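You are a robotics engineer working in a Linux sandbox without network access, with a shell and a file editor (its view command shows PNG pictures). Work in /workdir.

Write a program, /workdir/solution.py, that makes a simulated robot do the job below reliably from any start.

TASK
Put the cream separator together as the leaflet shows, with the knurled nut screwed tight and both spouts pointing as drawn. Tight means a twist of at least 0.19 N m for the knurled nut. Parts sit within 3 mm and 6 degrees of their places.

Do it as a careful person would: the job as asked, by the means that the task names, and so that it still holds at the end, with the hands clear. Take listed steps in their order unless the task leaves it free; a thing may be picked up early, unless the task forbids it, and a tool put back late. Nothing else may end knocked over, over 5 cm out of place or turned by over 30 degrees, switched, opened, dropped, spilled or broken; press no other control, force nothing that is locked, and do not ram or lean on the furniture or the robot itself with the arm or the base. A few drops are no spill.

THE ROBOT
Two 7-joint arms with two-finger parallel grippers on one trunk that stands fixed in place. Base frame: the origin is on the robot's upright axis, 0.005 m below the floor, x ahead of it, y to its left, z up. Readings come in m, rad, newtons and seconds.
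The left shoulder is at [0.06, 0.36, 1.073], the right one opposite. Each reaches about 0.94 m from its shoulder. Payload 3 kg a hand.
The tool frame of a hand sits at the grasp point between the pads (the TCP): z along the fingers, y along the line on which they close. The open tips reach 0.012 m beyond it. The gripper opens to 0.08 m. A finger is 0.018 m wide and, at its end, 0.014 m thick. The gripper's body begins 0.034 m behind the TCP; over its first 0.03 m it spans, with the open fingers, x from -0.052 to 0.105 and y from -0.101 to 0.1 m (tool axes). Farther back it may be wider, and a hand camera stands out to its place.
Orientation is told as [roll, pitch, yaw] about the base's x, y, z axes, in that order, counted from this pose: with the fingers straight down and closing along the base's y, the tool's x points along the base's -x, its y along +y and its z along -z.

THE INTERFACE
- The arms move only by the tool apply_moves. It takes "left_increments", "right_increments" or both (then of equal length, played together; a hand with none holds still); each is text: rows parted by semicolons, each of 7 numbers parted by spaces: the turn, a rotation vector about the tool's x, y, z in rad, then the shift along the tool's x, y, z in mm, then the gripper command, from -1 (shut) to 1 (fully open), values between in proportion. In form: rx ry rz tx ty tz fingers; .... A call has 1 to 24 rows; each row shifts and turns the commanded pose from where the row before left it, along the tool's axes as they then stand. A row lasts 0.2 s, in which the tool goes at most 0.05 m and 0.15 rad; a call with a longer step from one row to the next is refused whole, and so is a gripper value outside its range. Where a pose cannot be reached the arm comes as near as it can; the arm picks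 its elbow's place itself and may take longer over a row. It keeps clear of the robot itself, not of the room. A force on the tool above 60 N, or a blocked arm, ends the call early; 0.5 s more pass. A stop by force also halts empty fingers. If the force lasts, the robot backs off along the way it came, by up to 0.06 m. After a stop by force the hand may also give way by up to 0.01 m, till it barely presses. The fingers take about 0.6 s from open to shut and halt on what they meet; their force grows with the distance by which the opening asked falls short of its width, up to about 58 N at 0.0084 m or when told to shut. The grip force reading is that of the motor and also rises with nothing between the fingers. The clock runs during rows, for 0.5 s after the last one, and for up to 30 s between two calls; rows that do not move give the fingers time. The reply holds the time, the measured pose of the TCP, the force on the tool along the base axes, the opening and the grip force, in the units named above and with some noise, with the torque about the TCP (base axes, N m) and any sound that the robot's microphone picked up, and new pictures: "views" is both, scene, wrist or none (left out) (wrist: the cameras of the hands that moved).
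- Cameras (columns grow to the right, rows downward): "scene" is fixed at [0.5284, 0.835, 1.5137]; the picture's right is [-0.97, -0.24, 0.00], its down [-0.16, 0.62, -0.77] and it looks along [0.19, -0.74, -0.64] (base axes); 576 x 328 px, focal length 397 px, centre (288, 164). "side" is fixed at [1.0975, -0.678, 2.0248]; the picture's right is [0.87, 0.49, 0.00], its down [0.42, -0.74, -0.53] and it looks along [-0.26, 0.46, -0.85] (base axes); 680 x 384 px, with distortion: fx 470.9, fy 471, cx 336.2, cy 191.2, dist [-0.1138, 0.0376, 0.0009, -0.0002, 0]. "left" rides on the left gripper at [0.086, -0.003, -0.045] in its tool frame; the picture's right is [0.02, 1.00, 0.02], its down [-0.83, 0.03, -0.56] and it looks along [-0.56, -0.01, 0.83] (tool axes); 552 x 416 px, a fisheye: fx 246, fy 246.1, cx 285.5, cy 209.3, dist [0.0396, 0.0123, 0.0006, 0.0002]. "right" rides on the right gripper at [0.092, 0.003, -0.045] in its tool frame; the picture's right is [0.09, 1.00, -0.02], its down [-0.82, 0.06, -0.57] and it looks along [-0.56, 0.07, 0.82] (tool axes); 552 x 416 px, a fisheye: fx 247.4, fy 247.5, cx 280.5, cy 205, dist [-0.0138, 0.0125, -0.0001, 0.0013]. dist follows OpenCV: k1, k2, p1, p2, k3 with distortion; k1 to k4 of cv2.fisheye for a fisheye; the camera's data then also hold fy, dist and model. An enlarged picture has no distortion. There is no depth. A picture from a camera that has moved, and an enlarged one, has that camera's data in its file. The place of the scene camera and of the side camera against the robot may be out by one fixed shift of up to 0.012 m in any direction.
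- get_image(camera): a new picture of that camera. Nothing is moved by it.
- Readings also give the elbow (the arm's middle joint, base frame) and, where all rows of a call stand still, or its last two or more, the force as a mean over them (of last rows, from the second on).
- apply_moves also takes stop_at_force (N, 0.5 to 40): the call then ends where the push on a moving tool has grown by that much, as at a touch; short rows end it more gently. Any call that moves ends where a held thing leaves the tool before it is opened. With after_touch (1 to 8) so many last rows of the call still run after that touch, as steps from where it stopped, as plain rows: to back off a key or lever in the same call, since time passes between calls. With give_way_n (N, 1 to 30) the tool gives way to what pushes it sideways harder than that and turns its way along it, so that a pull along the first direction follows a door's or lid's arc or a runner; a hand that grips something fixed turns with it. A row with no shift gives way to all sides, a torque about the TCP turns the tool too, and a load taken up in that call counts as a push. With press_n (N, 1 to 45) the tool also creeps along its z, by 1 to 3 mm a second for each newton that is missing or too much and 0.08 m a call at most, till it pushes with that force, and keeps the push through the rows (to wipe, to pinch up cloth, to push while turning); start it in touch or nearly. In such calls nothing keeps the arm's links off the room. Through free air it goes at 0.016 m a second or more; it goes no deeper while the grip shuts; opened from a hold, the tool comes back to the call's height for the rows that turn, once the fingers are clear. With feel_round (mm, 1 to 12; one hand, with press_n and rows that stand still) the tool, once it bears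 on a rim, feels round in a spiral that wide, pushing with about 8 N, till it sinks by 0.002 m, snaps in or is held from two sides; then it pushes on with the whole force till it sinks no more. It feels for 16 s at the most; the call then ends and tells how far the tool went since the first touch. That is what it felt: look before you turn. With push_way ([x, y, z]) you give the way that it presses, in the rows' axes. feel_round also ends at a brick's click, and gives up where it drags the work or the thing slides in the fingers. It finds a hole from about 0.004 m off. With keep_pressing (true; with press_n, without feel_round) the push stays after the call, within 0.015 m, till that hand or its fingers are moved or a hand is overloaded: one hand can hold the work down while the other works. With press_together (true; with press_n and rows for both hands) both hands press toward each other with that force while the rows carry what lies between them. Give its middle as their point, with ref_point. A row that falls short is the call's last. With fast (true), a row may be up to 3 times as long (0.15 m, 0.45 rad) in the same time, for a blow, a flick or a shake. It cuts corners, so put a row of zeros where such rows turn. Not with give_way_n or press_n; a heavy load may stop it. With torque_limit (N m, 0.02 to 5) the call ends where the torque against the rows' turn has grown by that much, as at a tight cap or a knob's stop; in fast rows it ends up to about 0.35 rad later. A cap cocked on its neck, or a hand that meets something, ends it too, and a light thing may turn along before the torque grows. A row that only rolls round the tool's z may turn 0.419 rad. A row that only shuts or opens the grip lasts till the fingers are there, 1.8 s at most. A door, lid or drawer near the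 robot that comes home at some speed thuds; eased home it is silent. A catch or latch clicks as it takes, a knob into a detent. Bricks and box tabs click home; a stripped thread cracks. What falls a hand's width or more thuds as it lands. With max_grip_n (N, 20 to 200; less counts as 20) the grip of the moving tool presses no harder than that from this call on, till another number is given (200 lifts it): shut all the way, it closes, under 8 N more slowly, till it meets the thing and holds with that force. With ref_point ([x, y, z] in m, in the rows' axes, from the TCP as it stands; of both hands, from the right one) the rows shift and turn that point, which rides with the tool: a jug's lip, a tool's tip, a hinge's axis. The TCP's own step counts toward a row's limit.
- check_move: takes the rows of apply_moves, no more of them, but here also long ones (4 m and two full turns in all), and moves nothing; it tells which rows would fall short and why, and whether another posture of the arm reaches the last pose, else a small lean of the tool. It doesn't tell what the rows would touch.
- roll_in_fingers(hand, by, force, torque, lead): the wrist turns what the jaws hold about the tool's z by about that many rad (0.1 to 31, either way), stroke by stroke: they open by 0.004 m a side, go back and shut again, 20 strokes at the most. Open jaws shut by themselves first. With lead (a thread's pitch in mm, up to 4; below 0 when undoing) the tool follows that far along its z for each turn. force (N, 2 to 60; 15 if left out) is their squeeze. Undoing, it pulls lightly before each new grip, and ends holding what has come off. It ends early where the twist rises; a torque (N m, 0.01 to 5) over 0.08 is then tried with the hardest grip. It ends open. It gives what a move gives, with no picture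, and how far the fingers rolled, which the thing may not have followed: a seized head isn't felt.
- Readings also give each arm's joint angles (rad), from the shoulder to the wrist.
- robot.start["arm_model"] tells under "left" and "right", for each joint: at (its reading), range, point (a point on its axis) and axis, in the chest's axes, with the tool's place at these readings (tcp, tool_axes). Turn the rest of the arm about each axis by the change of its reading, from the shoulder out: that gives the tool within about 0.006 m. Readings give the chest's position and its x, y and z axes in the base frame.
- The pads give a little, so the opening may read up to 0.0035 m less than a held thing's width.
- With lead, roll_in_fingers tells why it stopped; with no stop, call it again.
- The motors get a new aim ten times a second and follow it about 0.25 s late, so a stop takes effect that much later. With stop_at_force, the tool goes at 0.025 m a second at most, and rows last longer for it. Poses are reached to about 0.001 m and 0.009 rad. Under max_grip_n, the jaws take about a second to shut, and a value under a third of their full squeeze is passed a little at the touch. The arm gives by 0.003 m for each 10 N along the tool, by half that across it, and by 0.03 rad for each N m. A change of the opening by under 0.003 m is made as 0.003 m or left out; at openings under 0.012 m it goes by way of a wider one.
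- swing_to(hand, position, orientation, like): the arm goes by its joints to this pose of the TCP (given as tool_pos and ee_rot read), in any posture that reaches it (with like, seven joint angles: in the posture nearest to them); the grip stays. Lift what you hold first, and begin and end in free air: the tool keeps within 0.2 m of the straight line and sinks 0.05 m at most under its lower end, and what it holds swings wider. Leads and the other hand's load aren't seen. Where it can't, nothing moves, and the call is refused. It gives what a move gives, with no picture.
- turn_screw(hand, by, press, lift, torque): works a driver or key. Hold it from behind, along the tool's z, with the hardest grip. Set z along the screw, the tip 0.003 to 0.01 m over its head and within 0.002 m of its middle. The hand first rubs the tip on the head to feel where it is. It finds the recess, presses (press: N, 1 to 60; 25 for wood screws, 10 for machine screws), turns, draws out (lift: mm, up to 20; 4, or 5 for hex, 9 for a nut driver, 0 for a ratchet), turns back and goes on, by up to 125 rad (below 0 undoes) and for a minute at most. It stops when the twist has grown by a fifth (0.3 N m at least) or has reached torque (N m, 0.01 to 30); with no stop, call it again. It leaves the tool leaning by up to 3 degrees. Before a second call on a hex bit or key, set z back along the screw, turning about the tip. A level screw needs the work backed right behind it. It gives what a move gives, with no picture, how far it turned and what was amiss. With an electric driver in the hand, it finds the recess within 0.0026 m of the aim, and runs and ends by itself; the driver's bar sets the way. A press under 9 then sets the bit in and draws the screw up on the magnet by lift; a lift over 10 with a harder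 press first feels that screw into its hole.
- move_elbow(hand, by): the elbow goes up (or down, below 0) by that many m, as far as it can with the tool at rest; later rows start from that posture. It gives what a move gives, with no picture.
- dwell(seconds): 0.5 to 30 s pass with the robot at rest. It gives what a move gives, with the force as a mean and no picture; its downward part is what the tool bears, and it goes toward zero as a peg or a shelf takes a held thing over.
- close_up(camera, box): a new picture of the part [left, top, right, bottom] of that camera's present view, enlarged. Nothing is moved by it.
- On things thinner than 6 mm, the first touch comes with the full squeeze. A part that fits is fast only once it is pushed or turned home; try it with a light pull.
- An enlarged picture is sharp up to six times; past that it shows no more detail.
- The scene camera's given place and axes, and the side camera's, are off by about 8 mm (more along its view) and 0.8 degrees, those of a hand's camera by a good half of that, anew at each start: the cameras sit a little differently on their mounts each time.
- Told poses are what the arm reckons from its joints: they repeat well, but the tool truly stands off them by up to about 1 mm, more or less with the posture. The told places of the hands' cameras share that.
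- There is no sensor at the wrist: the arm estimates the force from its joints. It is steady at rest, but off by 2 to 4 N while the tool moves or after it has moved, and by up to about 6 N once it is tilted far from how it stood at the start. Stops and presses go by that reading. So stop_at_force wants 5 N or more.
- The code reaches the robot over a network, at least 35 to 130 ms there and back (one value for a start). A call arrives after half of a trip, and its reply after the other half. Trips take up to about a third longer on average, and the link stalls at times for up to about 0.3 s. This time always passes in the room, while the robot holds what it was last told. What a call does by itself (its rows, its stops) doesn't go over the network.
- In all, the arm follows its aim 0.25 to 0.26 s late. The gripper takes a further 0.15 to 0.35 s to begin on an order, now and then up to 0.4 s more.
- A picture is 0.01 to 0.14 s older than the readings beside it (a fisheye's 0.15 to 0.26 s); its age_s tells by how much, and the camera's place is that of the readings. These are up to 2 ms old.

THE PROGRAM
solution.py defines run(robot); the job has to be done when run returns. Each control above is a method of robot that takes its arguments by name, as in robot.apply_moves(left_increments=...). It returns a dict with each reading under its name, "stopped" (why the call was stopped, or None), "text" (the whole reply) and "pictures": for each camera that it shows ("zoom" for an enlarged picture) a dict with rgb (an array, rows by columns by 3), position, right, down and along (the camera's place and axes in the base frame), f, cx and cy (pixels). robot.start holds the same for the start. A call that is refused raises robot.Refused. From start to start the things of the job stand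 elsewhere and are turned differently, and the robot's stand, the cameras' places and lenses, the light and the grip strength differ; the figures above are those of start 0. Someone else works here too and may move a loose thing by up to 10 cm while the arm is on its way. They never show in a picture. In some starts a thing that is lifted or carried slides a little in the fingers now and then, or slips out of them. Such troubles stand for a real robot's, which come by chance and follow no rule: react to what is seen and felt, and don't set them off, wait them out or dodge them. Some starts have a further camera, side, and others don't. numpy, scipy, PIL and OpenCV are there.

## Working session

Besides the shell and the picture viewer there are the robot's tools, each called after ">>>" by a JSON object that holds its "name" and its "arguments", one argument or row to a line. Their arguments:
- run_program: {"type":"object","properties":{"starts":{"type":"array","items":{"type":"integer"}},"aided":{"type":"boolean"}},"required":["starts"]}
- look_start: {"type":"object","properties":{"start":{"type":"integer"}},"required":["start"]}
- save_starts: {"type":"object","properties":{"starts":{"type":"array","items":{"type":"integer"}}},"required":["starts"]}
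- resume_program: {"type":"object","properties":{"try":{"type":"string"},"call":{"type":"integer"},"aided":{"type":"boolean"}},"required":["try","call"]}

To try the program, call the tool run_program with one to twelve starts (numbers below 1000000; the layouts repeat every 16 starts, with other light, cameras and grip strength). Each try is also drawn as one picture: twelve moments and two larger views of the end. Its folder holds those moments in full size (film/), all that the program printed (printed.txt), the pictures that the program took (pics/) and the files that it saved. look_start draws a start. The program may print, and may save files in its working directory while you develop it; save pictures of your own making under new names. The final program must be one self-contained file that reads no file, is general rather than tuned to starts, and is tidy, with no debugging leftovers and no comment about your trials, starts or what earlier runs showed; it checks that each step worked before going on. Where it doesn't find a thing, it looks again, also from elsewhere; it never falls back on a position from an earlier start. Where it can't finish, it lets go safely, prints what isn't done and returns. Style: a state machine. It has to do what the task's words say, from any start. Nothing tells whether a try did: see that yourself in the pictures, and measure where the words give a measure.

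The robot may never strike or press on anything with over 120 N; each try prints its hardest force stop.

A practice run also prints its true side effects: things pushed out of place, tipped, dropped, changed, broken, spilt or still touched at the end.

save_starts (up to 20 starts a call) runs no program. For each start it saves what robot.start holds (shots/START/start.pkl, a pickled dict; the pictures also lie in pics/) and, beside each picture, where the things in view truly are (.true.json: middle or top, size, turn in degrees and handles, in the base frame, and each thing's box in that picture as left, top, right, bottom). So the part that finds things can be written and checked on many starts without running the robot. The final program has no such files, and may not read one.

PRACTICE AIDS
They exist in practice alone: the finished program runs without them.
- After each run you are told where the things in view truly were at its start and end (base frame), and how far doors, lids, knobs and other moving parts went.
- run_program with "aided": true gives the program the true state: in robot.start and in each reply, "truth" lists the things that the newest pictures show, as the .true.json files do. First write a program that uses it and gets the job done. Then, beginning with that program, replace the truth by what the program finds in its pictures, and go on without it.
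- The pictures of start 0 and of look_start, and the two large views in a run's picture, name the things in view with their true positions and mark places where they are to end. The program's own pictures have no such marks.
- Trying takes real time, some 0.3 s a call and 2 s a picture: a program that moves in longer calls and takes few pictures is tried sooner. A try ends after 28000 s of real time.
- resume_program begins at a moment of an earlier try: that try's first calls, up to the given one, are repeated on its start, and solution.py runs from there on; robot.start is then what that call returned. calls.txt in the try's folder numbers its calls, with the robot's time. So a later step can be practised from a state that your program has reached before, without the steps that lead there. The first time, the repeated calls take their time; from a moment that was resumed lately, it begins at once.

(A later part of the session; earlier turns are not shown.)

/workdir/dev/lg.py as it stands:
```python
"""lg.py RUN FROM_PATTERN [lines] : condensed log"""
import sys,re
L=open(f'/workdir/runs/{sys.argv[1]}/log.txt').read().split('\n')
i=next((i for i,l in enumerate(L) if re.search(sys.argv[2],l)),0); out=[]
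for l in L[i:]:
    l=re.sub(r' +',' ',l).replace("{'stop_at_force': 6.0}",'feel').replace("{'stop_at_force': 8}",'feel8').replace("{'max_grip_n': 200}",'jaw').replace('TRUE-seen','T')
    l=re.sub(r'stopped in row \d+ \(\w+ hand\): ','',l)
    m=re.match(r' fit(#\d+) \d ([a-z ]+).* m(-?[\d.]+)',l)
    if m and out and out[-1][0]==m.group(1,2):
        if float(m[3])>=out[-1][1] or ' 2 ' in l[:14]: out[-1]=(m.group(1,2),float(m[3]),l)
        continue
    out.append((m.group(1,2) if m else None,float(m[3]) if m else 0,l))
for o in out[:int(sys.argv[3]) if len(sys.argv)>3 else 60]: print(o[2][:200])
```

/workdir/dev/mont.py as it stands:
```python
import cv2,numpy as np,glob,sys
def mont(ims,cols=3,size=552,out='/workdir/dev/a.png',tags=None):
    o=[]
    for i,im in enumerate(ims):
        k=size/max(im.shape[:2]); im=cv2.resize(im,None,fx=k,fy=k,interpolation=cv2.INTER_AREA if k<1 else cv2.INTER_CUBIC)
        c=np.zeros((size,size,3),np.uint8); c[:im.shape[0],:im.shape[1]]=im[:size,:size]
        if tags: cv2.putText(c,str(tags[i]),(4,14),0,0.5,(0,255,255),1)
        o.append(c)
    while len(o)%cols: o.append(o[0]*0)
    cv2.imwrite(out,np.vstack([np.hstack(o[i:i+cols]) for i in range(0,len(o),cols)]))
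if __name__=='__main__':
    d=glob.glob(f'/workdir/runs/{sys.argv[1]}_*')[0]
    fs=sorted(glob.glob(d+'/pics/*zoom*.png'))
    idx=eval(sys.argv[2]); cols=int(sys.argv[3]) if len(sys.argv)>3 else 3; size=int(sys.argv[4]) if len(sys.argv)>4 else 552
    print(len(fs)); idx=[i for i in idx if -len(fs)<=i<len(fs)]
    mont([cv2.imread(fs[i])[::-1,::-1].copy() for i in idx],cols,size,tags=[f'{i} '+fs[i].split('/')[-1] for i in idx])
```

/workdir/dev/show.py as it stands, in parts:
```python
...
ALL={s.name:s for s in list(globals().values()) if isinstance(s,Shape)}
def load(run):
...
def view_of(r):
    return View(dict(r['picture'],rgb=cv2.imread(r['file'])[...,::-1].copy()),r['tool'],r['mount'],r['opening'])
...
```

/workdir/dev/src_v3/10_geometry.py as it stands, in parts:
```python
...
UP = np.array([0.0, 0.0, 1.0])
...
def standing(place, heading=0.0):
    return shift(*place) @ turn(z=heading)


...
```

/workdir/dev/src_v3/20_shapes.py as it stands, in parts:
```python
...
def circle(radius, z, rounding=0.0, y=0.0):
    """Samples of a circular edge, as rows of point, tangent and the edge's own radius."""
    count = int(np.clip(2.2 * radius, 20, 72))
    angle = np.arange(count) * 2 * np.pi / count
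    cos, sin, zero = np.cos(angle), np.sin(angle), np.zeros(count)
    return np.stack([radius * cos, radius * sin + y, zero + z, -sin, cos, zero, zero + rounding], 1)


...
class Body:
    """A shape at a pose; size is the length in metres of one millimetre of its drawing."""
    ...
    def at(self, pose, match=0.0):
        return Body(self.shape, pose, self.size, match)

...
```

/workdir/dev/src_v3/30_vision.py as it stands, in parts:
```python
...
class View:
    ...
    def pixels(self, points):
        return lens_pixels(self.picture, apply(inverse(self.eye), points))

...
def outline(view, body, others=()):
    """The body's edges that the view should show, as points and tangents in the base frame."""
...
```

>>> {"name": "run_program", "arguments": {
  "starts": [0,1,4,10],
  "aided": true
}}

```text
start 0: the program ran to its end; ended at 464 s after 262 calls; force stops 0; side effects: none; picture: runs/032_start0/film.png
truly, at the start (base frame, m): bowl bottom middle [0.596, 0.047, 0.782], turned -91.0 degrees; rubber ring middle [0.678, -0.29, 0.766]; cone disc middle [0.615, -0.208, 0.772], turned -163.0 degrees; cone disc middle [0.607, -0.282, 0.772], turned -16.0 degrees; cone disc middle [0.599, -0.357, 0.772], turned -140.0 degrees; cone disc middle [0.591, -0.431, 0.772], turned -45.0 degrees; top disc middle [0.686, -0.216, 0.778], turned -99.0 degrees; bowl hood middle [0.84, -0.152, 0.77], turned -92.0 degrees; milk spout middle [0.634, 0.315, 0.771], turned -94.0 degrees; cream spout middle [0.887, -0.294, 0.763], turned 75.0 degrees; float chamber middle [0.856, 0.061, 0.768], turned -142.0 degrees; float middle [0.578, 0.174, 0.76], turned -109.0 degrees; milk tank middle [0.849, 0.412, 0.784], turned -86.0 degrees; tap plug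 middle [0.648, -0.453, 0.796], turned -130.0 degrees; knurled nut middle [0.677, -0.378, 0.761], turned 103.0 degrees; drying board middle [0.639, -0.323, 0.763], turned -96.0 degrees
truly, at the end (base frame, m): bowl bottom middle [0.725, -0.003, 0.854], turned -92.0 degrees; rubber ring middle [0.678, -0.29, 0.766]; cone disc middle [0.615, -0.208, 0.772], turned -163.0 degrees; cone disc middle [0.607, -0.282, 0.772], turned -16.0 degrees; cone disc middle [0.599, -0.357, 0.772], turned -140.0 degrees; cone disc middle [0.591, -0.431, 0.772], turned -45.0 degrees; top disc middle [0.686, -0.216, 0.778], turned -99.0 degrees; bowl hood middle [0.84, -0.152, 0.77], turned -92.0 degrees; milk spout middle [0.709, 0.026, 0.837], turned 119.0 degrees; cream spout middle [0.708, -0.033, 0.875], turned -122.0 degrees; float chamber middle [0.726, -0.006, 0.909], turned -142.0 degrees; float middle [0.725, -0.005, 0.914], turned -111.0 degrees; milk tank middle [0.727, -0.006, 0.965], turned -118.0 degrees; tap plug middle [0.727, -0.006, 0.974], turned -92.0 degrees; knurled nut middle [0.677, -0.378, 0.761], turned 103.0 degrees
lower: the tap plug didn't go down onto its seat
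lower: the tap plug didn't go down onto its seat
lower: the tap plug didn't go down onto its seat
lower: the tap plug didn't go down onto its seat
done 15, real 503 s

start 1: the program ran to its end; ended at 465 s after 248 calls; force stops 0; side effects: none; picture: runs/032_start1/film.png
truly, at the start (base frame, m): bowl bottom middle [0.602, 0.013, 0.787], turned -122.0 degrees; rubber ring middle [0.695, -0.195, 0.77]; cone disc middle [0.608, -0.133, 0.777], turned 74.0 degrees; cone disc middle [0.622, -0.211, 0.777], turned -114.0 degrees; cone disc middle [0.636, -0.288, 0.777], turned -59.0 degrees; cone disc middle [0.65, -0.366, 0.777], turned 59.0 degrees; top disc middle [0.682, -0.12, 0.783], turned -108.0 degrees; bowl hood middle [0.892, -0.082, 0.775], turned -118.0 degrees; milk spout middle [0.838, 0.407, 0.776], turned -124.0 degrees; cream spout middle [0.884, -0.233, 0.767], turned 90.0 degrees; float chamber middle [0.851, 0.121, 0.772], turned -118.0 degrees; float middle [0.613, 0.094, 0.764], turned -50.0 degrees; milk tank middle [0.653, 0.322, 0.789], turned -128.0 degrees; tap plug middle [0.724, -0.352, 0.802], turned 161.0 degrees; knurled nut middle [0.691, -0.289, 0.765], turned 69.0 degrees; drying board middle [0.666, -0.243, 0.768], turned -80.0 degrees
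truly, at the end (base frame, m): bowl bottom middle [0.745, 0.018, 0.863], turned -92.0 degrees; rubber ring middle [0.695, -0.195, 0.77]; cone disc middle [0.608, -0.133, 0.777], turned 74.0 degrees; cone disc middle [0.622, -0.211, 0.777], turned -114.0 degrees; cone disc middle [0.636, -0.288, 0.777], turned -59.0 degrees; cone disc middle [0.65, -0.366, 0.777], turned 59.0 degrees; top disc middle [0.682, -0.12, 0.783], turned -108.0 degrees; bowl hood middle [0.892, -0.082, 0.775], turned -118.0 degrees; milk spout middle [0.729, 0.05, 0.845], turned 118.0 degrees; cream spout middle [0.728, -0.013, 0.885], turned -122.0 degrees; float chamber middle [0.747, 0.017, 0.922], turned -135.0 degrees; float middle [0.746, 0.017, 0.927], turned -54.0 degrees; milk tank middle [0.653, 0.322, 0.789], turned -128.0 degrees; tap plug middle [0.724, -0.352, 0.802], turned 161.0 degrees; knurled nut middle [0.691, -0.289, 0.765], turned 69.0 degrees
choose: the float can't be reached
choose: the float can't be reached
choose: the float can't be reached
approach: the float is no longer where it was
approach: the float is no longer where it was
approach: the float is no longer where it was
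Not done: the float isn't in its place.
Not done: the milk tank isn't in its place.
Not done: the tap plug isn't in its place.
done 12, real 465 s

start 4: the program ran to its end; ended at 668 s after 301 calls; force stops 0; side effects: none; picture: runs/032_start4/film.png
truly, at the start (base frame, m): bowl bottom middle [0.802, -0.149, 0.766], turned -74.0 degrees; rubber ring middle [0.659, -0.235, 0.751]; cone disc middle [0.592, -0.162, 0.756], turned -86.0 degrees; cone disc middle [0.59, -0.233, 0.756], turned 134.0 degrees; cone disc middle [0.589, -0.305, 0.756], turned 61.0 degrees; cone disc middle [0.587, -0.376, 0.756], turned 67.0 degrees; top disc middle [0.661, -0.164, 0.763], turned -118.0 degrees; bowl hood middle [0.596, -0.041, 0.754], turned -68.0 degrees; milk spout middle [0.864, -0.318, 0.755], turned -55.0 degrees; cream spout middle [0.645, 0.304, 0.748], turned 57.0 degrees; float chamber middle [0.786, 0.108, 0.753], turned -65.0 degrees; float middle [0.67, 0.102, 0.745], turned -91.0 degrees; milk tank middle [0.783, 0.289, 0.768], turned -94.0 degrees; tap plug middle [0.659, -0.359, 0.779], turned 159.0 degrees; knurled nut middle [0.647, -0.301, 0.746], turned -72.0 degrees; drying board middle [0.624, -0.27, 0.748], turned -91.0 degrees
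truly, at the end (base frame, m): bowl bottom middle [0.725, -0.035, 0.834], turned -36.0 degrees; rubber ring middle [0.659, -0.235, 0.751]; cone disc middle [0.592, -0.162, 0.756], turned -86.0 degrees; cone disc middle [0.59, -0.233, 0.756], turned 134.0 degrees; cone disc middle [0.589, -0.305, 0.756], turned 61.0 degrees; cone disc middle [0.587, -0.376, 0.756], turned 67.0 degrees; top disc middle [0.661, -0.164, 0.763], turned -118.0 degrees; bowl hood middle [0.596, -0.041, 0.754], turned -68.0 degrees; milk spout middle [0.71, -0.006, 0.818], turned 116.0 degrees; cream spout middle [0.707, -0.062, 0.854], turned -123.0 degrees; float chamber middle [0.902, 0.145, 0.753], turned -19.0 degrees; float middle [0.67, 0.102, 0.745], turned -91.0 degrees; milk tank middle [0.786, 0.296, 0.768], turned -94.0 degrees; tap plug middle [0.659, -0.359, 0.779], turned 159.0 degrees; knurled nut middle [0.647, -0.301, 0.746], turned -72.0 degrees
carry: the left arm was stopped on its way
choose: the float chamber can't be reached
approach: the float chamber is no longer where it was
look_for: the float chamber wasn't found
look_for: the float chamber wasn't found
approach: the float chamber is no longer where it was
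look_for: the float chamber wasn't found
look_for: the float chamber wasn't found
Not done: the float chamber isn't in its place.
Not done: the float isn't in its place.
Not done: the milk tank isn't in its place.
Not done: the tap plug isn't in its place.
done 11, real 623 s

start 10: the program ran to its end; ended at 451 s after 255 calls; force stops 0; side effects: none; picture: runs/032_start10/film.png
truly, at the start (base frame, m): bowl bottom middle [0.914, -0.177, 0.773], turned -136.0 degrees; rubber ring middle [0.701, -0.376, 0.756]; cone disc middle [0.618, -0.307, 0.763], turned -9.0 degrees; cone disc middle [0.626, -0.386, 0.763], turned 75.0 degrees; cone disc middle [0.634, -0.466, 0.763], turned 6.0 degrees; cone disc middle [0.641, -0.545, 0.763], turned 176.0 degrees; top disc middle [0.694, -0.299, 0.77], turned -160.0 degrees; bowl hood middle [0.636, -0.084, 0.761], turned -53.0 degrees; milk spout middle [0.834, -0.348, 0.762], turned -62.0 degrees; cream spout middle [0.665, 0.21, 0.753], turned 50.0 degrees; float chamber middle [0.857, 0.061, 0.758], turned -98.0 degrees; float middle [0.648, 0.007, 0.75], turned -95.0 degrees; milk tank middle [0.839, 0.226, 0.776], turned -80.0 degrees; tap plug middle [0.71, -0.559, 0.788], turned -43.0 degrees; knurled nut middle [0.692, -0.468, 0.751], turned -115.0 degrees; drying board middle [0.668, -0.422, 0.754], turned -84.0 degrees
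truly, at the end (base frame, m): bowl bottom middle [0.755, -0.124, 0.85], turned -91.0 degrees; rubber ring middle [0.701, -0.376, 0.756]; cone disc middle [0.618, -0.307, 0.763], turned -9.0 degrees; cone disc middle [0.626, -0.386, 0.763], turned 75.0 degrees; cone disc middle [0.634, -0.466, 0.763], turned 6.0 degrees; cone disc middle [0.641, -0.545, 0.763], turned 176.0 degrees; top disc middle [0.694, -0.299, 0.77], turned -160.0 degrees; bowl hood middle [0.636, -0.084, 0.761], turned -53.0 degrees; milk spout middle [0.738, -0.092, 0.832], turned 120.0 degrees; cream spout middle [0.738, -0.155, 0.872], turned -120.0 degrees; float chamber middle [0.757, -0.124, 0.91], turned -114.0 degrees; float middle [0.757, -0.124, 0.915], turned -111.0 degrees; milk tank middle [0.839, 0.226, 0.776], turned -80.0 degrees; tap plug middle [0.71, -0.559, 0.788], turned -43.0 degrees; knurled nut middle [0.692, -0.468, 0.751], turned -115.0 degrees
choose: the float can't be reached
choose: the float can't be reached
choose: the float can't be reached
approach: the float is no longer where it was
approach: the float is no longer where it was
approach: the float is no longer where it was
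Not done: the float isn't in its place.
Not done: the milk tank isn't in its place.
Not done: the tap plug isn't in its place.
done 12, real 478 s
```

```bash
cd /workdir/runs; for d in 032*; do echo $d; grep -E 'PRINT|Error' $d/log.txt | head -14; done
```

```text
032_start0
PRINT lower: the tap plug didn't go down onto its seat
PRINT lower: the tap plug didn't go down onto its seat
PRINT lower: the tap plug didn't go down onto its seat
PRINT lower: the tap plug didn't go down onto its seat
032_start1
PRINT choose: the float can't be reached
PRINT choose: the float can't be reached
PRINT choose: the float can't be reached
PRINT approach: the float is no longer where it was
PRINT approach: the float is no longer where it was
PRINT approach: the float is no longer where it was
PRINT Not done: the float isn't in its place.
PRINT Not done: the milk tank isn't in its place.
PRINT Not done: the tap plug isn't in its place.
032_start10
PRINT choose: the float can't be reached
PRINT choose: the float can't be reached
PRINT choose: the float can't be reached
PRINT approach: the float is no longer where it was
PRINT approach: the float is no longer where it was
PRINT approach: the float is no longer where it was
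PRINT Not done: the float isn't in its place.
PRINT Not done: the milk tank isn't in its place.
PRINT Not done: the tap plug isn't in its place.
032_start4
PRINT carry: the left arm was stopped on its way
PRINT choose: the float chamber can't be reached
PRINT approach: the float chamber is no longer where it was
PRINT look_for: the float chamber wasn't found
PRINT look_for: the float chamber wasn't found
PRINT approach: the float chamber is no longer where it was
PRINT look_for: the float chamber wasn't found
PRINT look_for: the float chamber wasn't found
PRINT Not done: the float chamber isn't in its place.
PRINT Not done: the float isn't in its place.
PRINT Not done: the milk tank isn't in its place.
PRINT Not done: the tap plug isn't in its place.
```

```bash
cd /workdir/dev; python3 lg.py 032_start1 "take float (l|r)" 18; echo; python3 lg.py 032_start10 "take float (l|r)" 16; echo;  python3 lg.py 032_start0 "take float (l|r)" 90 | grep -v "^@.*\(recover\|carry\|choose\)"
```

```text
@174 t326 r337 take float left
 #177 feel8 [612.2 93.9 776.5] F [-0.6, -0.5, 2.4] Tz 0.02 o 0.0304 0.1 
 #178 {'max_grip_n': 40} [613. 93.9 778.1] F [-0.2, -1.6, 5.3] Tz -0.15 o 0.0134 34.9 
 #179 {'stop_at_force': 25} [612.2 94. 806.5] F [-0.6, -0.9, -0.2] Tz -0.13 o 0.0134 35.3 
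@179 t335 r344 carry float left
@180 t338 r347 line_up float left
 fit#181 1 float [745.5 16.1 971.7] h0.2 t0.5 m0.42 T [-0.3 0.9 -0.5] yaw -51.0 tilt 0 z [0.971, 1.003]
 fit#182 1 float chamber [746.4 16.3 898.6] h-16.9 t0.0 m0.60 T [-0.4 0.7 -0.8] yaw -135.0 tilt 0 z [0.897, 0.946]
 in hand: shift [-1.2 -0.1 1.9] turn [ 0.2 -0.5 -2.2]
@182 t338 r351 lower float left
 #185 feel [745.2 16.7 941.3] F [-0.6, -0.3, 4.0] Tz 0.03 o 0.0134 35.2 
@185 t345 r356 let_go float left
 #186 jaw [745.3 16.6 940. ] F [-0.1, -0.6, 3.7] Tz 0.06 o 0.0265 0.3 
 #187 {'stop_at_force': 25} [745.1 16.1 989.2] F [-0.7, -1.1, -0.2] Tz -0.11 o 0.0265 0.0 
@187 t349 r361 check float left
 fit#189 1 float [748.5 16.6 909.1] h1.5 t0.7 m0.78 T [-2.3 0.4 2.1] yaw -54.0 tilt 0 z [0.911, 0.943]
 fit#191 1 float [748.2 17.1 909.5] h-0.9 t0.6 m0.77 T [-2.1 -0. 1.7] yaw -54.0 tilt 0 z [0.911, 0.943]
 fit#193 1 float [747.2 14. 908.9] h4.4 t0.8 m0.78 T [-1.3 2.8 2.3] yaw -54.0 tilt 0 z [0.911, 0.943]

@180 t314 r352 take float right
 #183 feel8 [647.4 6.7 762.9] F [-0.9, 2.3, 2.1] Tz 0.12 o 0.0304 0.1 
 #184 {'max_grip_n': 40} [647.8 7.1 764.4] F [-1.4, 0.7, 3.9] Tz 0.01 o 0.0137 41.4 
 #185 {'stop_at_force': 25} [647.7 6.6 792.9] F [-2.2, 2.8, -2.4] Tz -0.14 o 0.0137 42.2 
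@185 t322 r358 carry float right
@186 t325 r361 line_up float right
 fit#187 1 float [ 754.8 -123.9 959.7] h-12.4 t0.3 m0.67 T [ 0.2 -0.1 0.3] yaw -109.0 tilt 0 z [0.96, 0.992]
 fit#188 1 float chamber [ 757. -124.1 885.4] h-14.1 t0.0 m0.56 T [-0. 0.1 0.1] yaw -114.0 tilt 0 z [0.885, 0.934]
 in hand: shift [0.2 0.2 2. ] turn [ 0.2 -0.2 -1.4]
@188 t325 r364 lower float right
 #192 feel [ 757.8 -123.3 929.7] F [-0.5, 0.3, 2.4] Tz 0.11 o 0.0137 41.7 
@192 t333 r372 let_go float right
 #193 jaw [ 756.8 -123.4 928.2] F [0.4, 1.3, 2.6] Tz 0.16 o 0.0265 0.0 
 #194 {'stop_at_force': 25} [ 757. -123.5 977.6] F [0.9, 0.5, -1.4] Tz -0.3 o 0.0265 0.1 
@194 t336 r376 check float right
 fit#196 1 float [ 756.2 -121.2 895.5] h-15.8 t1.1 m0.77 T [ 0.6 -2.6 3.5] yaw -111.0 tilt 0 z [0.899, 0.931]

@153 t282 r297 take float left
 #155 feel8 [578. 173.9 772. ] F [1.4, -1.3, 3.7] Tz 0.07 o 0.0298 0.0 
 #156 {'max_grip_n': 40} [578.2 174.1 773.4] F [2.0, -2.4, 6.1] Tz -0.01 o 0.0127 39.1 
 #157 {'stop_at_force': 25} [577.9 174. 801.9] F [1.3, -0.9, -0.3] Tz -0.15 o 0.0127 39.2 
@158 t292 r306 line_up float left
 fit#159 1 float [726.5 -3. 955.4] h-0.5 t1.5 m0.59 T [-0.1 -0.1 -0.3] yaw -111.0 tilt 0 z [0.955, 0.985]
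 fit#160 1 float chamber [726.1 -3.7 887.2] h-1.6 t0.0 m0.61 T [-0.1 -0.3 -1.2] yaw -142.0 tilt 0 z [0.887, 0.932]
 in hand: shift [-1.1 -0. 1.5] turn [ 0.2 -1.7 -1.2]
@160 t292 r309 lower float left
 #166 feel [725.2 -3.6 928.8] F [0.8, -2.3, 2.9] Tz -0.03 o 0.0127 38.3 touch
@166 t302 r318 let_go float left
 #167 jaw [725.2 -3.6 928.8] F [0.7, -2.2, 2.7] Tz -0.03 o 0.0257 0.0 
 #168 {'stop_at_force': 25} [725.3 -3.3 978.3] F [1.2, -0.7, 1.8] Tz -0.06 o 0.0257 0.1 
@168 t306 r321 check float left
 fit#170 1 float [725.3 -3.8 900.1] h-2.9 t0.3 m0.70 T [-0.2 -0.2 -1. ] yaw -111.0 tilt 0 z [0.899, 0.929]
 grip left yaw 23 lean 0.00 reach 0.031 room 0.134
@170 t308 r324 approach milk tank left
 fit#172 1 milk tank [849.2 412.7 746.8] h0.0 t0.0 m0.74 T [-0.2 -0.7 -1.7] yaw -86.0 tilt 0 z [0.745, 0.823]
 fit#174 2 milk tank [850.4 411.9 745.6] h0.0 t0.0 m0.40 T [-1.4 0.1 -0.5] yaw -86.0 tilt 0 z [0.745, 0.823]
@174 t315 r330 take milk tank left
 #177 feel8 [818.8 488.5 814.1] F [1.7, -1.7, 2.0] Tz -0.01 o 0.0192 0.1 
 #178 jaw [818.7 488.5 814. ] F [1.7, -1.0, 0.8] Tz -0.09 o 0.0021 58.1 
 #179 {'stop_at_force': 25} [818.4 489. 844.2] F [-0.2, -0.1, -2.1] Tz -0.07 o 0.002 57.9 
@180 t328 r341 line_up milk tank left
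 fit#181 1 milk tank [ 732.9 -2.9 1009.7] h-26.0 t0.7 m0.70 T [-0.4 -0.1 -1.6] yaw -111.0 tilt 1 z [1.006, 1.087]
 fit#181 1 float chamber [726.3 -4. 887.2] h-1.6 t0.0 m0.71 T [-0.3 -0. -1.2] yaw -142.0 tilt 0 z [0.887, 0.932]
 in hand: shift [-8.5 1.2 -0.4] turn [-0.3 -0.6 -5.6]
@181 t328 r343 lower milk tank left
 #187 feel [741.1 77.4 995.4] F [2.5, 0.1, 3.6] Tz -0.02 o 0.002 58.0 
@187 t336 r352 let_go milk tank left
 #188 jaw [741.1 77.7 995.4] F [2.1, -0.3, 0.0] Tz -0.05 o 0.0081 0.0 
 #189 {'stop_at_force': 25} [ 740.8 77.7 1042. ] F [1.8, -0.6, 0.3] Tz -0.14 o 0.0081 0.1 
@189 t341 r356 check milk tank left
 fit#191 1 milk tank [727.9 -4.5 927.8] h-27.1 t0.3 m0.71 T [-0.9 0.3 -1.7] yaw -117.0 tilt 0 z [0.926, 1.004]
 grip right yaw 46 lean 0.07 reach 0.215 room 0.039
@191 t342 r359 approach tap plug left
 fit#195 1 tap plug [ 649.7 -451.3 751.9] h50.1 t0.0 m0.71 T [-1.7 -1.7 3.2] yaw -130.0 tilt 0 z [0.755, 0.837]
 fit#197 2 tap plug [ 649.1 -451.7 754.5] h49.8 t0.0 m0.53 T [-1.1 -1.3 0.6] yaw -130.0 tilt 0 z [0.755, 0.837]
@197 t354 r368 take tap plug right
 #200 feel8 [ 648.9 -451.7 831.2] F [1.3, -0.3, 1.6] Tz 0.16 o 0.0282 0.0 
 #201 {'max_grip_n': 40} [ 649. -451.7 831.1] F [1.1, -0.3, 1.6] Tz 0.17 o 0.012 35.1 
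 #202 {'stop_at_force': 25} [ 649.2 -451.5 861.2] F [0.6, -1.7, 1.0] Tz 0.14 o 0.012 35.4 
@203 t367 r381 line_up tap plug right
 fit#204 1 tap plug [ 722.2 0.8 1030.8] h87.5 t1.7 m0.65 T [ 0.5 -3.6 2.3] yaw -92.0 tilt 1 z [1.032, 1.115]
 fit#205 1 milk tank [726.9 -3.3 927.1] h-31.6 t0.0 m0.74 T [ 0.1 -0.7 -1. ] yaw -117.0 tilt 0 z [0.926, 1.004]
 in hand: shift [-3.6 0.4 -0.1] turn [-0.4 -1.6 1. ]
@205 t367 r385 lower tap plug right
 #209 feel [ 726.5 -5.6 1030.8] F [1.3, -0.6, 0.7] Tz 0.2 o 0.012 35.0 touch
PRINT lower: the tap plug didn't go down onto its seat
 #210 {'stop_at_force': 25} [ 726.5 -5.5 1030.8] F [1.3, -0.7, 0.5] Tz 0.2 o 0.012 35.6 
@211 t378 r397 line_up tap plug right
 fit#212 1 tap plug [ 725.8 -3.3 1030.1] h88.9 t0.4 m0.67 T [ 0.5 -3.7 2. ] yaw -90.0 tilt 1 z [1.032, 1.114]
 fit#213 1 milk tank [727. -3.3 927.1] h-31.6 t0.0 m0.72 T [-0. -0.7 -1. ] yaw -117.0 tilt 0 z [0.926, 1.004]
 in hand: shift [-3.6 0. -0.2] turn [-0.1 -1.7 0.9]
@213 t378 r401 lower tap plug right
 #219 feel [ 727.6 -5.1 1030.7] F [0.7, -0.1, 0.3] Tz 0.17 o 0.012 34.6 touch
PRINT lower: the tap plug didn't go down onto its seat
 #220 {'stop_at_force': 25} [ 727.5 -5.1 1030.7] F [0.7, -0.1, 0.2] Tz 0.16 o 0.012 34.8 
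@221 t392 r415 line_up tap plug right
 fit#222 1 tap plug [ 725. -3.6 1029.3] h89.0 t0.2 m0.69 T [ 0. -3.6 1.8] yaw -91.0 tilt 1 z [1.031, 1.114]
 fit#223 1 milk tank [727.3 -3.6 927.1] h-31.6 t0.0 m0.76 T [-0.3 -0.4 -1. ] yaw -117.0 tilt 0 z [0.926, 1.004]
 in hand: shift [-3.6 0. -0.3] turn [ 0. -1.7 0.3]
@223 t392 r419 lower tap plug right
 #225 feel [ 727.4 -5.6 1030.7] F [-0.2, 0.5, 1.8] Tz 0.24 o 0.012 35.2 touch
PRINT lower: the tap plug didn't go down onto its seat
 #226 {'stop_at_force': 25} [ 727.4 -5.5 1030.7] F [0.0, 0.5, 1.4] Tz 0.25 o 0.012 35.1 
@226 t399 r427 set_down tap plug right
 #228 feel [579.1 59.9 819.2] F [1.0, 0.0, 2.8] Tz 0.25 o 0.012 35.0 touch
 #229 jaw [579.1 59.9 819.2] F [1.1, 0.2, 2.2] Tz 0.25 o 0.0279 0.0 
 #230 {'stop_at_force': 25} [579.6 59.2 868.4] F [1.9, -1.4, -0.7] Tz 0.18 o 0.0279 0.1 
 grip right yaw -26 lean 0.07 reach 0.138 room 0.023
@230 t410 r438 approach tap plug right
 fit#232 1 tap plug [578.5 59.6 740.5] h-26.1 t0.0 m0.71 T [-2.5 1.4 4.6] yaw 154.0 tilt 1 z [0.745, 0.827]
 fit#234 2 tap plug [576.7 60.6 744.6] h-26.0 t0.0 m0.51 T [-0.7 0.4 0.5] yaw 154.0 tilt 1 z [0.745, 0.827]
@234 t414 r443 take tap plug right
 #237 feel8 [576.9 60.5 821.3] F [2.3, -2.2, 1.5] Tz 0.34 o 0.0276 0.1 
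 #238 {'max_grip_n': 40} [576.9 60.5 821.4] F [2.2, -2.1, 1.4] Tz 0.3 o 0.012 34.6 
 #239 {'stop_at_force': 25} [576.8 60.5 852.2] F [1.2, -1.3, -1.4] Tz 0.2 o 0.012 35.1 
```

```bash
cd /workdir/dev; python3 lg.py 032_start4 "choose float chamber" 26
```

```text
@134 t250 r270 choose float chamber left
 grip left yaw 15 lean 0.00 reach 0.055 room 0.012
@134 t250 r270 approach float chamber left
 fit#136 1 float chamber [785.6 108.7 731. ] h0.0 t0.0 m0.72 T [ 0.4 -0.7 0.1] yaw -65.0 tilt 0 z [0.731, 0.774]
 fit#138 2 float chamber [785.9 108.6 730.3] h0.0 t0.0 m0.59 T [ 0.1 -0.6 0.8] yaw -65.0 tilt 0 z [0.731, 0.774]
@138 t259 r278 take float chamber left
 #140 feel8 [772.7 156.2 781. ] F [-0.6, -0.1, 2.0] Tz 0.25 o 0.0209 0.2 
 #141 jaw [772.6 156.4 780.8] F [-0.6, 0.4, 1.8] Tz 0.24 o 0.0019 41.6 
 #142 {'stop_at_force': 25} [773.1 155.9 811.3] F [-0.8, 0.4, -0.3] Tz -0.03 o 0.0019 41.1 
@142 t265 r283 carry float chamber left
 #143 {} [728.4 15.5 946.9] F [0.2, 0.3, 0.7] Tz 0.12 o 0.0 31.8 the held thing left the tool; the commanded pose is now the measured one
PRINT carry: the left arm was stopped on its way
@143 t268 r286 recover float chamber left
 #145 {'stop_at_force': 25} [728. 15.6 980.4] F [0.2, 0.8, 0.4] Tz -0.13 o 0.0209 0.1 
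@145 t271 r288 look_for float chamber left
 fit#147 1 float chamber [724.5 -34.9 828. ] h-23.8 t0.3 m0.68 T [177.6 180. -96.9] yaw -19.0 tilt 180 z [0.731, 0.774]
 float chamber [725.1 -33.5 895.6] h-18.7 t0.2 m0.77 T [ 176.9 178.4 -164.5] yaw -19.0 tilt 180 z [0.731, 0.774]
@147 t273 r293 check float chamber left
 fit#149 1 float chamber [724.4 -34.8 828. ] h-22.5 t0.1 m0.69 T [177.7 179.8 -96.9] yaw -19.0 tilt 180 z [0.731, 0.774]
 fit#151 1 float chamber [724.4 -35.1 827.8] h-22.9 t0.2 m0.69 T [177.6 180.1 -96.7] yaw -19.0 tilt 180 z [0.731, 0.774]
 fit#153 1 float chamber [718.9 -25.3 842.7] h-15.1 t0.5 m0.41 T [ 183.1 170.4 -111.6] yaw -19.0 tilt 180 z [0.731, 0.774]
@153 t287 r309 choose float chamber left
PRINT choose: the float chamber can't be reached
@153 t287 r310 recover float chamber left
 #154 {'stop_at_force': 25} [ 702.8 -23.2 1036.5] F [-0.6, 0.0, 1.0] Tz -0.02 o 0.0802 0.1 
@154 t292 r312 survey float chamber left
```

```bash
cd /workdir/dev; for r in 032_start0 032_start1 032_start10 032_start4; do echo $r; python3 lg.py $r "take bowl" 400 | grep -E "^@.* take|jaw.* [1-9][0-9]\.[0-9] $|max_grip|in hand" | sed -E 's/^@[0-9]+ t[0-9]+ r[0-9]+ take/\n/; s/ #.* o / o /' | tr '\n' ' ' | sed 's/  \([a-z]* [a-z]* [lr]\)/\n\1/g' | cut -c1-150; echo; done; python3 show.py 032_start0 "[195,197,204,212,170,159]" 3 460
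```

```text
032_start0

bowl bottom right  o 0.0185 34.6   in hand: shift [ 0.2 -0.2 -0.1] turn [0. 1.3 0.1] 
milk spout left  o 0.006 58.2   in hand: shift [-0. 0.9 -1. ] turn [-1.5 -0.1 -0.1] 
cream spout right  o 0.0066 58.7   in hand: shift [-2.5 -1.6 -2.7] turn [ 3.4 -0.4 -2.3] 
float chamber left  o 0.0023 58.0   in hand: shift [ 1.9 -0.4 -0.3] turn [-0.4 0.2 0.2]
 float left  o 0.0127 39.1   in hand: shift [-1.1 -0. 1.5] turn [ 0.2 -1.7 -1.2] 
milk tank left  o 0.0021 58.1   in hand: shift [-8.5 1.2 -0.4] turn [-0.3 -0.6 -5.6] 
tap plug right  o 0.012 35.1   in hand: shift [-3.6 0.4 -0.1] turn [-0.4 -1.6 1. ]  in hand: shift [-3.6 0. -0.2] turn [-0.1 -1.7 0.9]  in hand: shift
tap plug right  o 0.012 34.6   in hand: shift [-4.2 -0.1 0.9] turn [ 0.2 -2.1 0.1]  in hand: shift [-4.3 0.5 1.1] turn [-0.6 -2.1 -0.3] 

032_start1

bowl bottom right  o 0.0196 38.4   in hand: shift [ 0.9 -0.3 0.5] turn [0.2 0.6 0.1] 
milk spout left  o 0.0064 48.3   in hand: shift [0.5 0.1 0.4] turn [0.3 0.3 0. ] 
cream spout right  o 0.0074 48.3   in hand: shift [ 2.9 -1.4 -1.5] turn [2.9 3.6 5.1] 
float chamber left  o 0.0034 48.4   in hand: shift [-1.8 -0.1 -0.6] turn [-0.5 -0.3 1. ]
 float left  o 0.0134 34.9   in hand: shift [-1.2 -0.1 1.9] turn [ 0.2 -0.5 -2.2] 

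032_start10

bowl bottom right  o 0.0203 41.6   in hand: shift [-0.3 -0. 2.1] turn [ 0.6 -0. 0.6] 
milk spout right  o 0.0062 42.3   in hand: shift [-1.7 1.3 -0.7] turn [-1.8 -0.1 1.6] 
cream spout right  o 0.0086 42.2   in hand: shift [ 0.8 -0.7 -0.9] turn [1.6 0.6 0.9] 
float chamber left  o 0.0027 42.2   in hand: shift [2. 0.9 0.3] turn [-0.3 0.3 -0.3]
 float right  o 0.0137 41.4   in hand: shift [0.2 0.2 2. ] turn [ 0.2 -0.2 -1.4] 

032_start4

bowl bottom right  o 0.0182 41.3   in hand: shift [-0.1 0.1 -0.2] turn [-0.1 0.6 -0.1] 
milk spout right  o 0.0072 40.9   in hand: shift [-0.9 1.7 -1. ] turn [-2.3 0. 2.9] 
cream spout left  o 0.0057 41.2   in hand: shift [-0.8 0.8 -2.8] turn [-2.5 -0.3 0.7] 
float chamber left  o 0.0019 41.6  
```

View /workdir/dev/a.png

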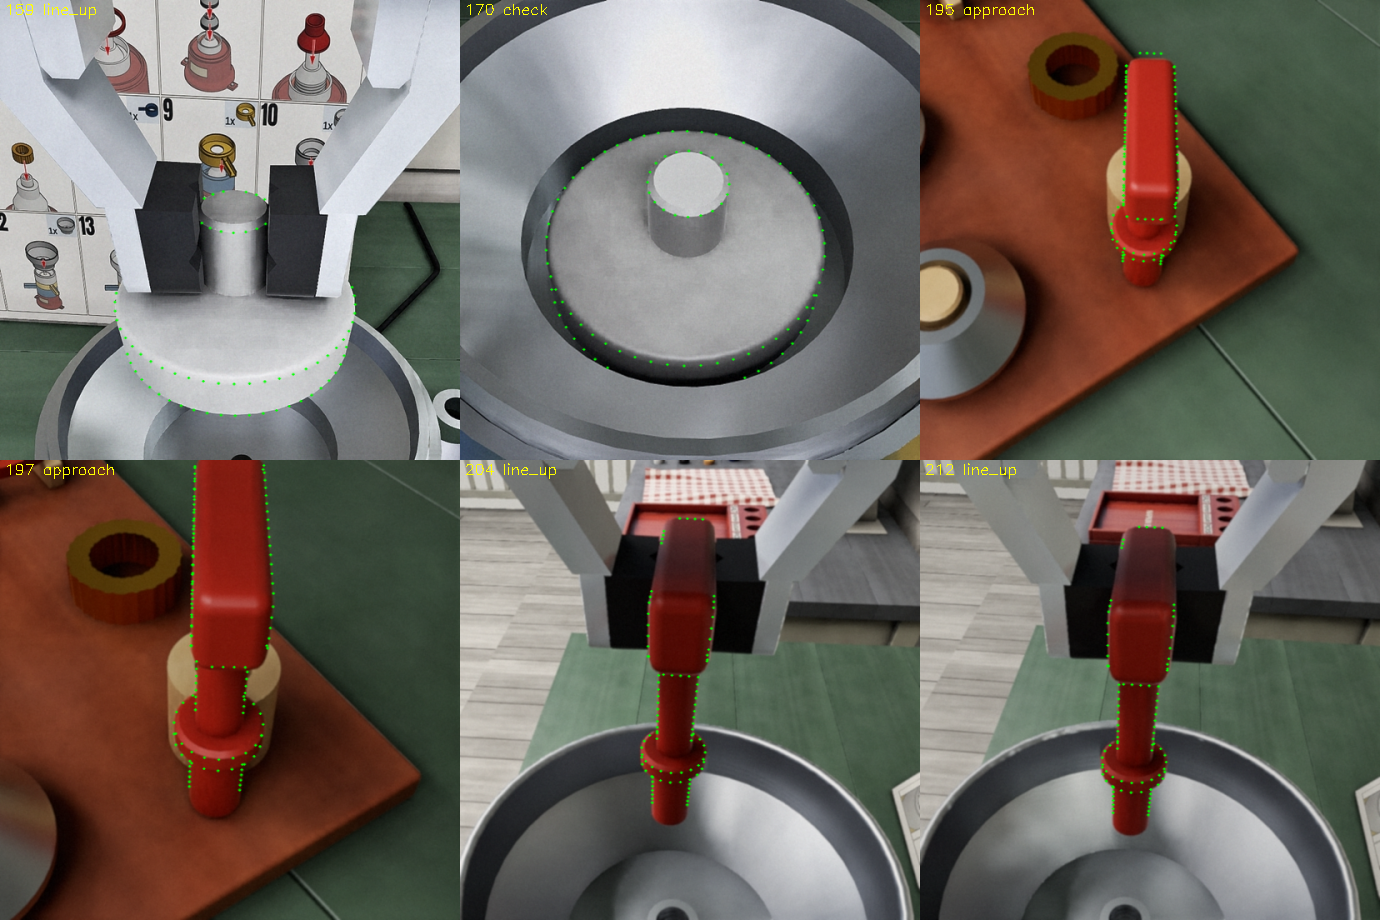

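```bash
cd /workdir/dev; cat > t6.py <<'EOF'
import sys
from show import *
import show
V=load(sys.argv[1]); ims=[];tags=[]
for r in V:
    if r['n'] in eval(sys.argv[2]):
        v=view_of(r); f=r['fits'][-1] if len(sys.argv)<6 else [f for f in r['fits'] if f[0]==sys.argv[5]][-1]; b=Body(ALL[f[0]],f[1],f[2])
        t=min([t for t in r['truth'] if t['name']==f[0]],key=lambda t:np.linalg.norm(t['centre']-b.middle))
        b=b.at(standing(np.array(t['centre'])-UP*b.shape.height*b.size/2,np.radians(t.get('yaw',0))))
        if r['state']=='line_up' and r['n']==204: b=b.at(r['tool']@r['held'])
        im=cv2.resize(v.picture['rgb'][...,::-1],None,fx=2,fy=2,interpolation=cv2.INTER_CUBIC); im=(255*(im/255.)**0.7).astype(np.uint8)
        P=v.pixels(outline(v,b)[0])*2+.5
        for p in P: cv2.circle(im,tuple(int(x*16) for x in p),28,(0,255,0),-1,cv2.LINE_AA,4)
        lo=np.maximum(P.min(0)-60,0).astype(int); hi=(P.max(0)+60).astype(int)
        im=im[lo[1]:hi[1],lo[0]:hi[0]][::-1,::-1]; ims.append(cv2.resize(im,None,fx=900/im.shape[0],fy=900/im.shape[0],interpolation=cv2.INTER_AREA)[:899])
cv2.imwrite('a.png',np.hstack(ims))
EOF
python3 t6.py 032_start0 "[197,204,232,234]"; grep -h "tap plug" -A22 /workdir/shots/0/pics/*scene.true.json | head -5 | cut -c1-100; python3 -c "
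import pickle
V=pickle.load(open('/workdir/runs/032_start0/views.pkl','rb'))
for r in V:
    if r['n'] in (197,170): print([t for t in r['truth'] if t['name'] in ('tap plug','float')])"
```

```text
{"time_s": 0.0, "things": [{"name": "bowl bottom", "centre": [0.596, 0.047, 0.782], "size": [0.066, 
[{'name': 'float', 'centre': [0.725, -0.004, 0.914], 'size': [0.052, 0.052, 0.03], 'yaw': -111.0, 'tilt': 0, 'foot_top_z': [0.899, 0.929]}, {'name': 'tap plug', 'centre': [0.648, -0.453, 0.796], 'size': [0.04, 0.019, 0.082], 'yaw': -130.0, 'tilt': 0, 'foot_top_z': [0.755, 0.837]}]
[{'name': 'float', 'centre': [0.725, -0.004, 0.914], 'size': [0.052, 0.052, 0.03], 'yaw': -111.0, 'tilt': 0, 'foot_top_z': [0.899, 0.929]}, {'name': 'tap plug', 'centre': [0.648, -0.453, 0.796], 'size': [0.04, 0.019, 0.082], 'yaw': -130.0, 'tilt': 0, 'foot_top_z': [0.755, 0.837]}]
```

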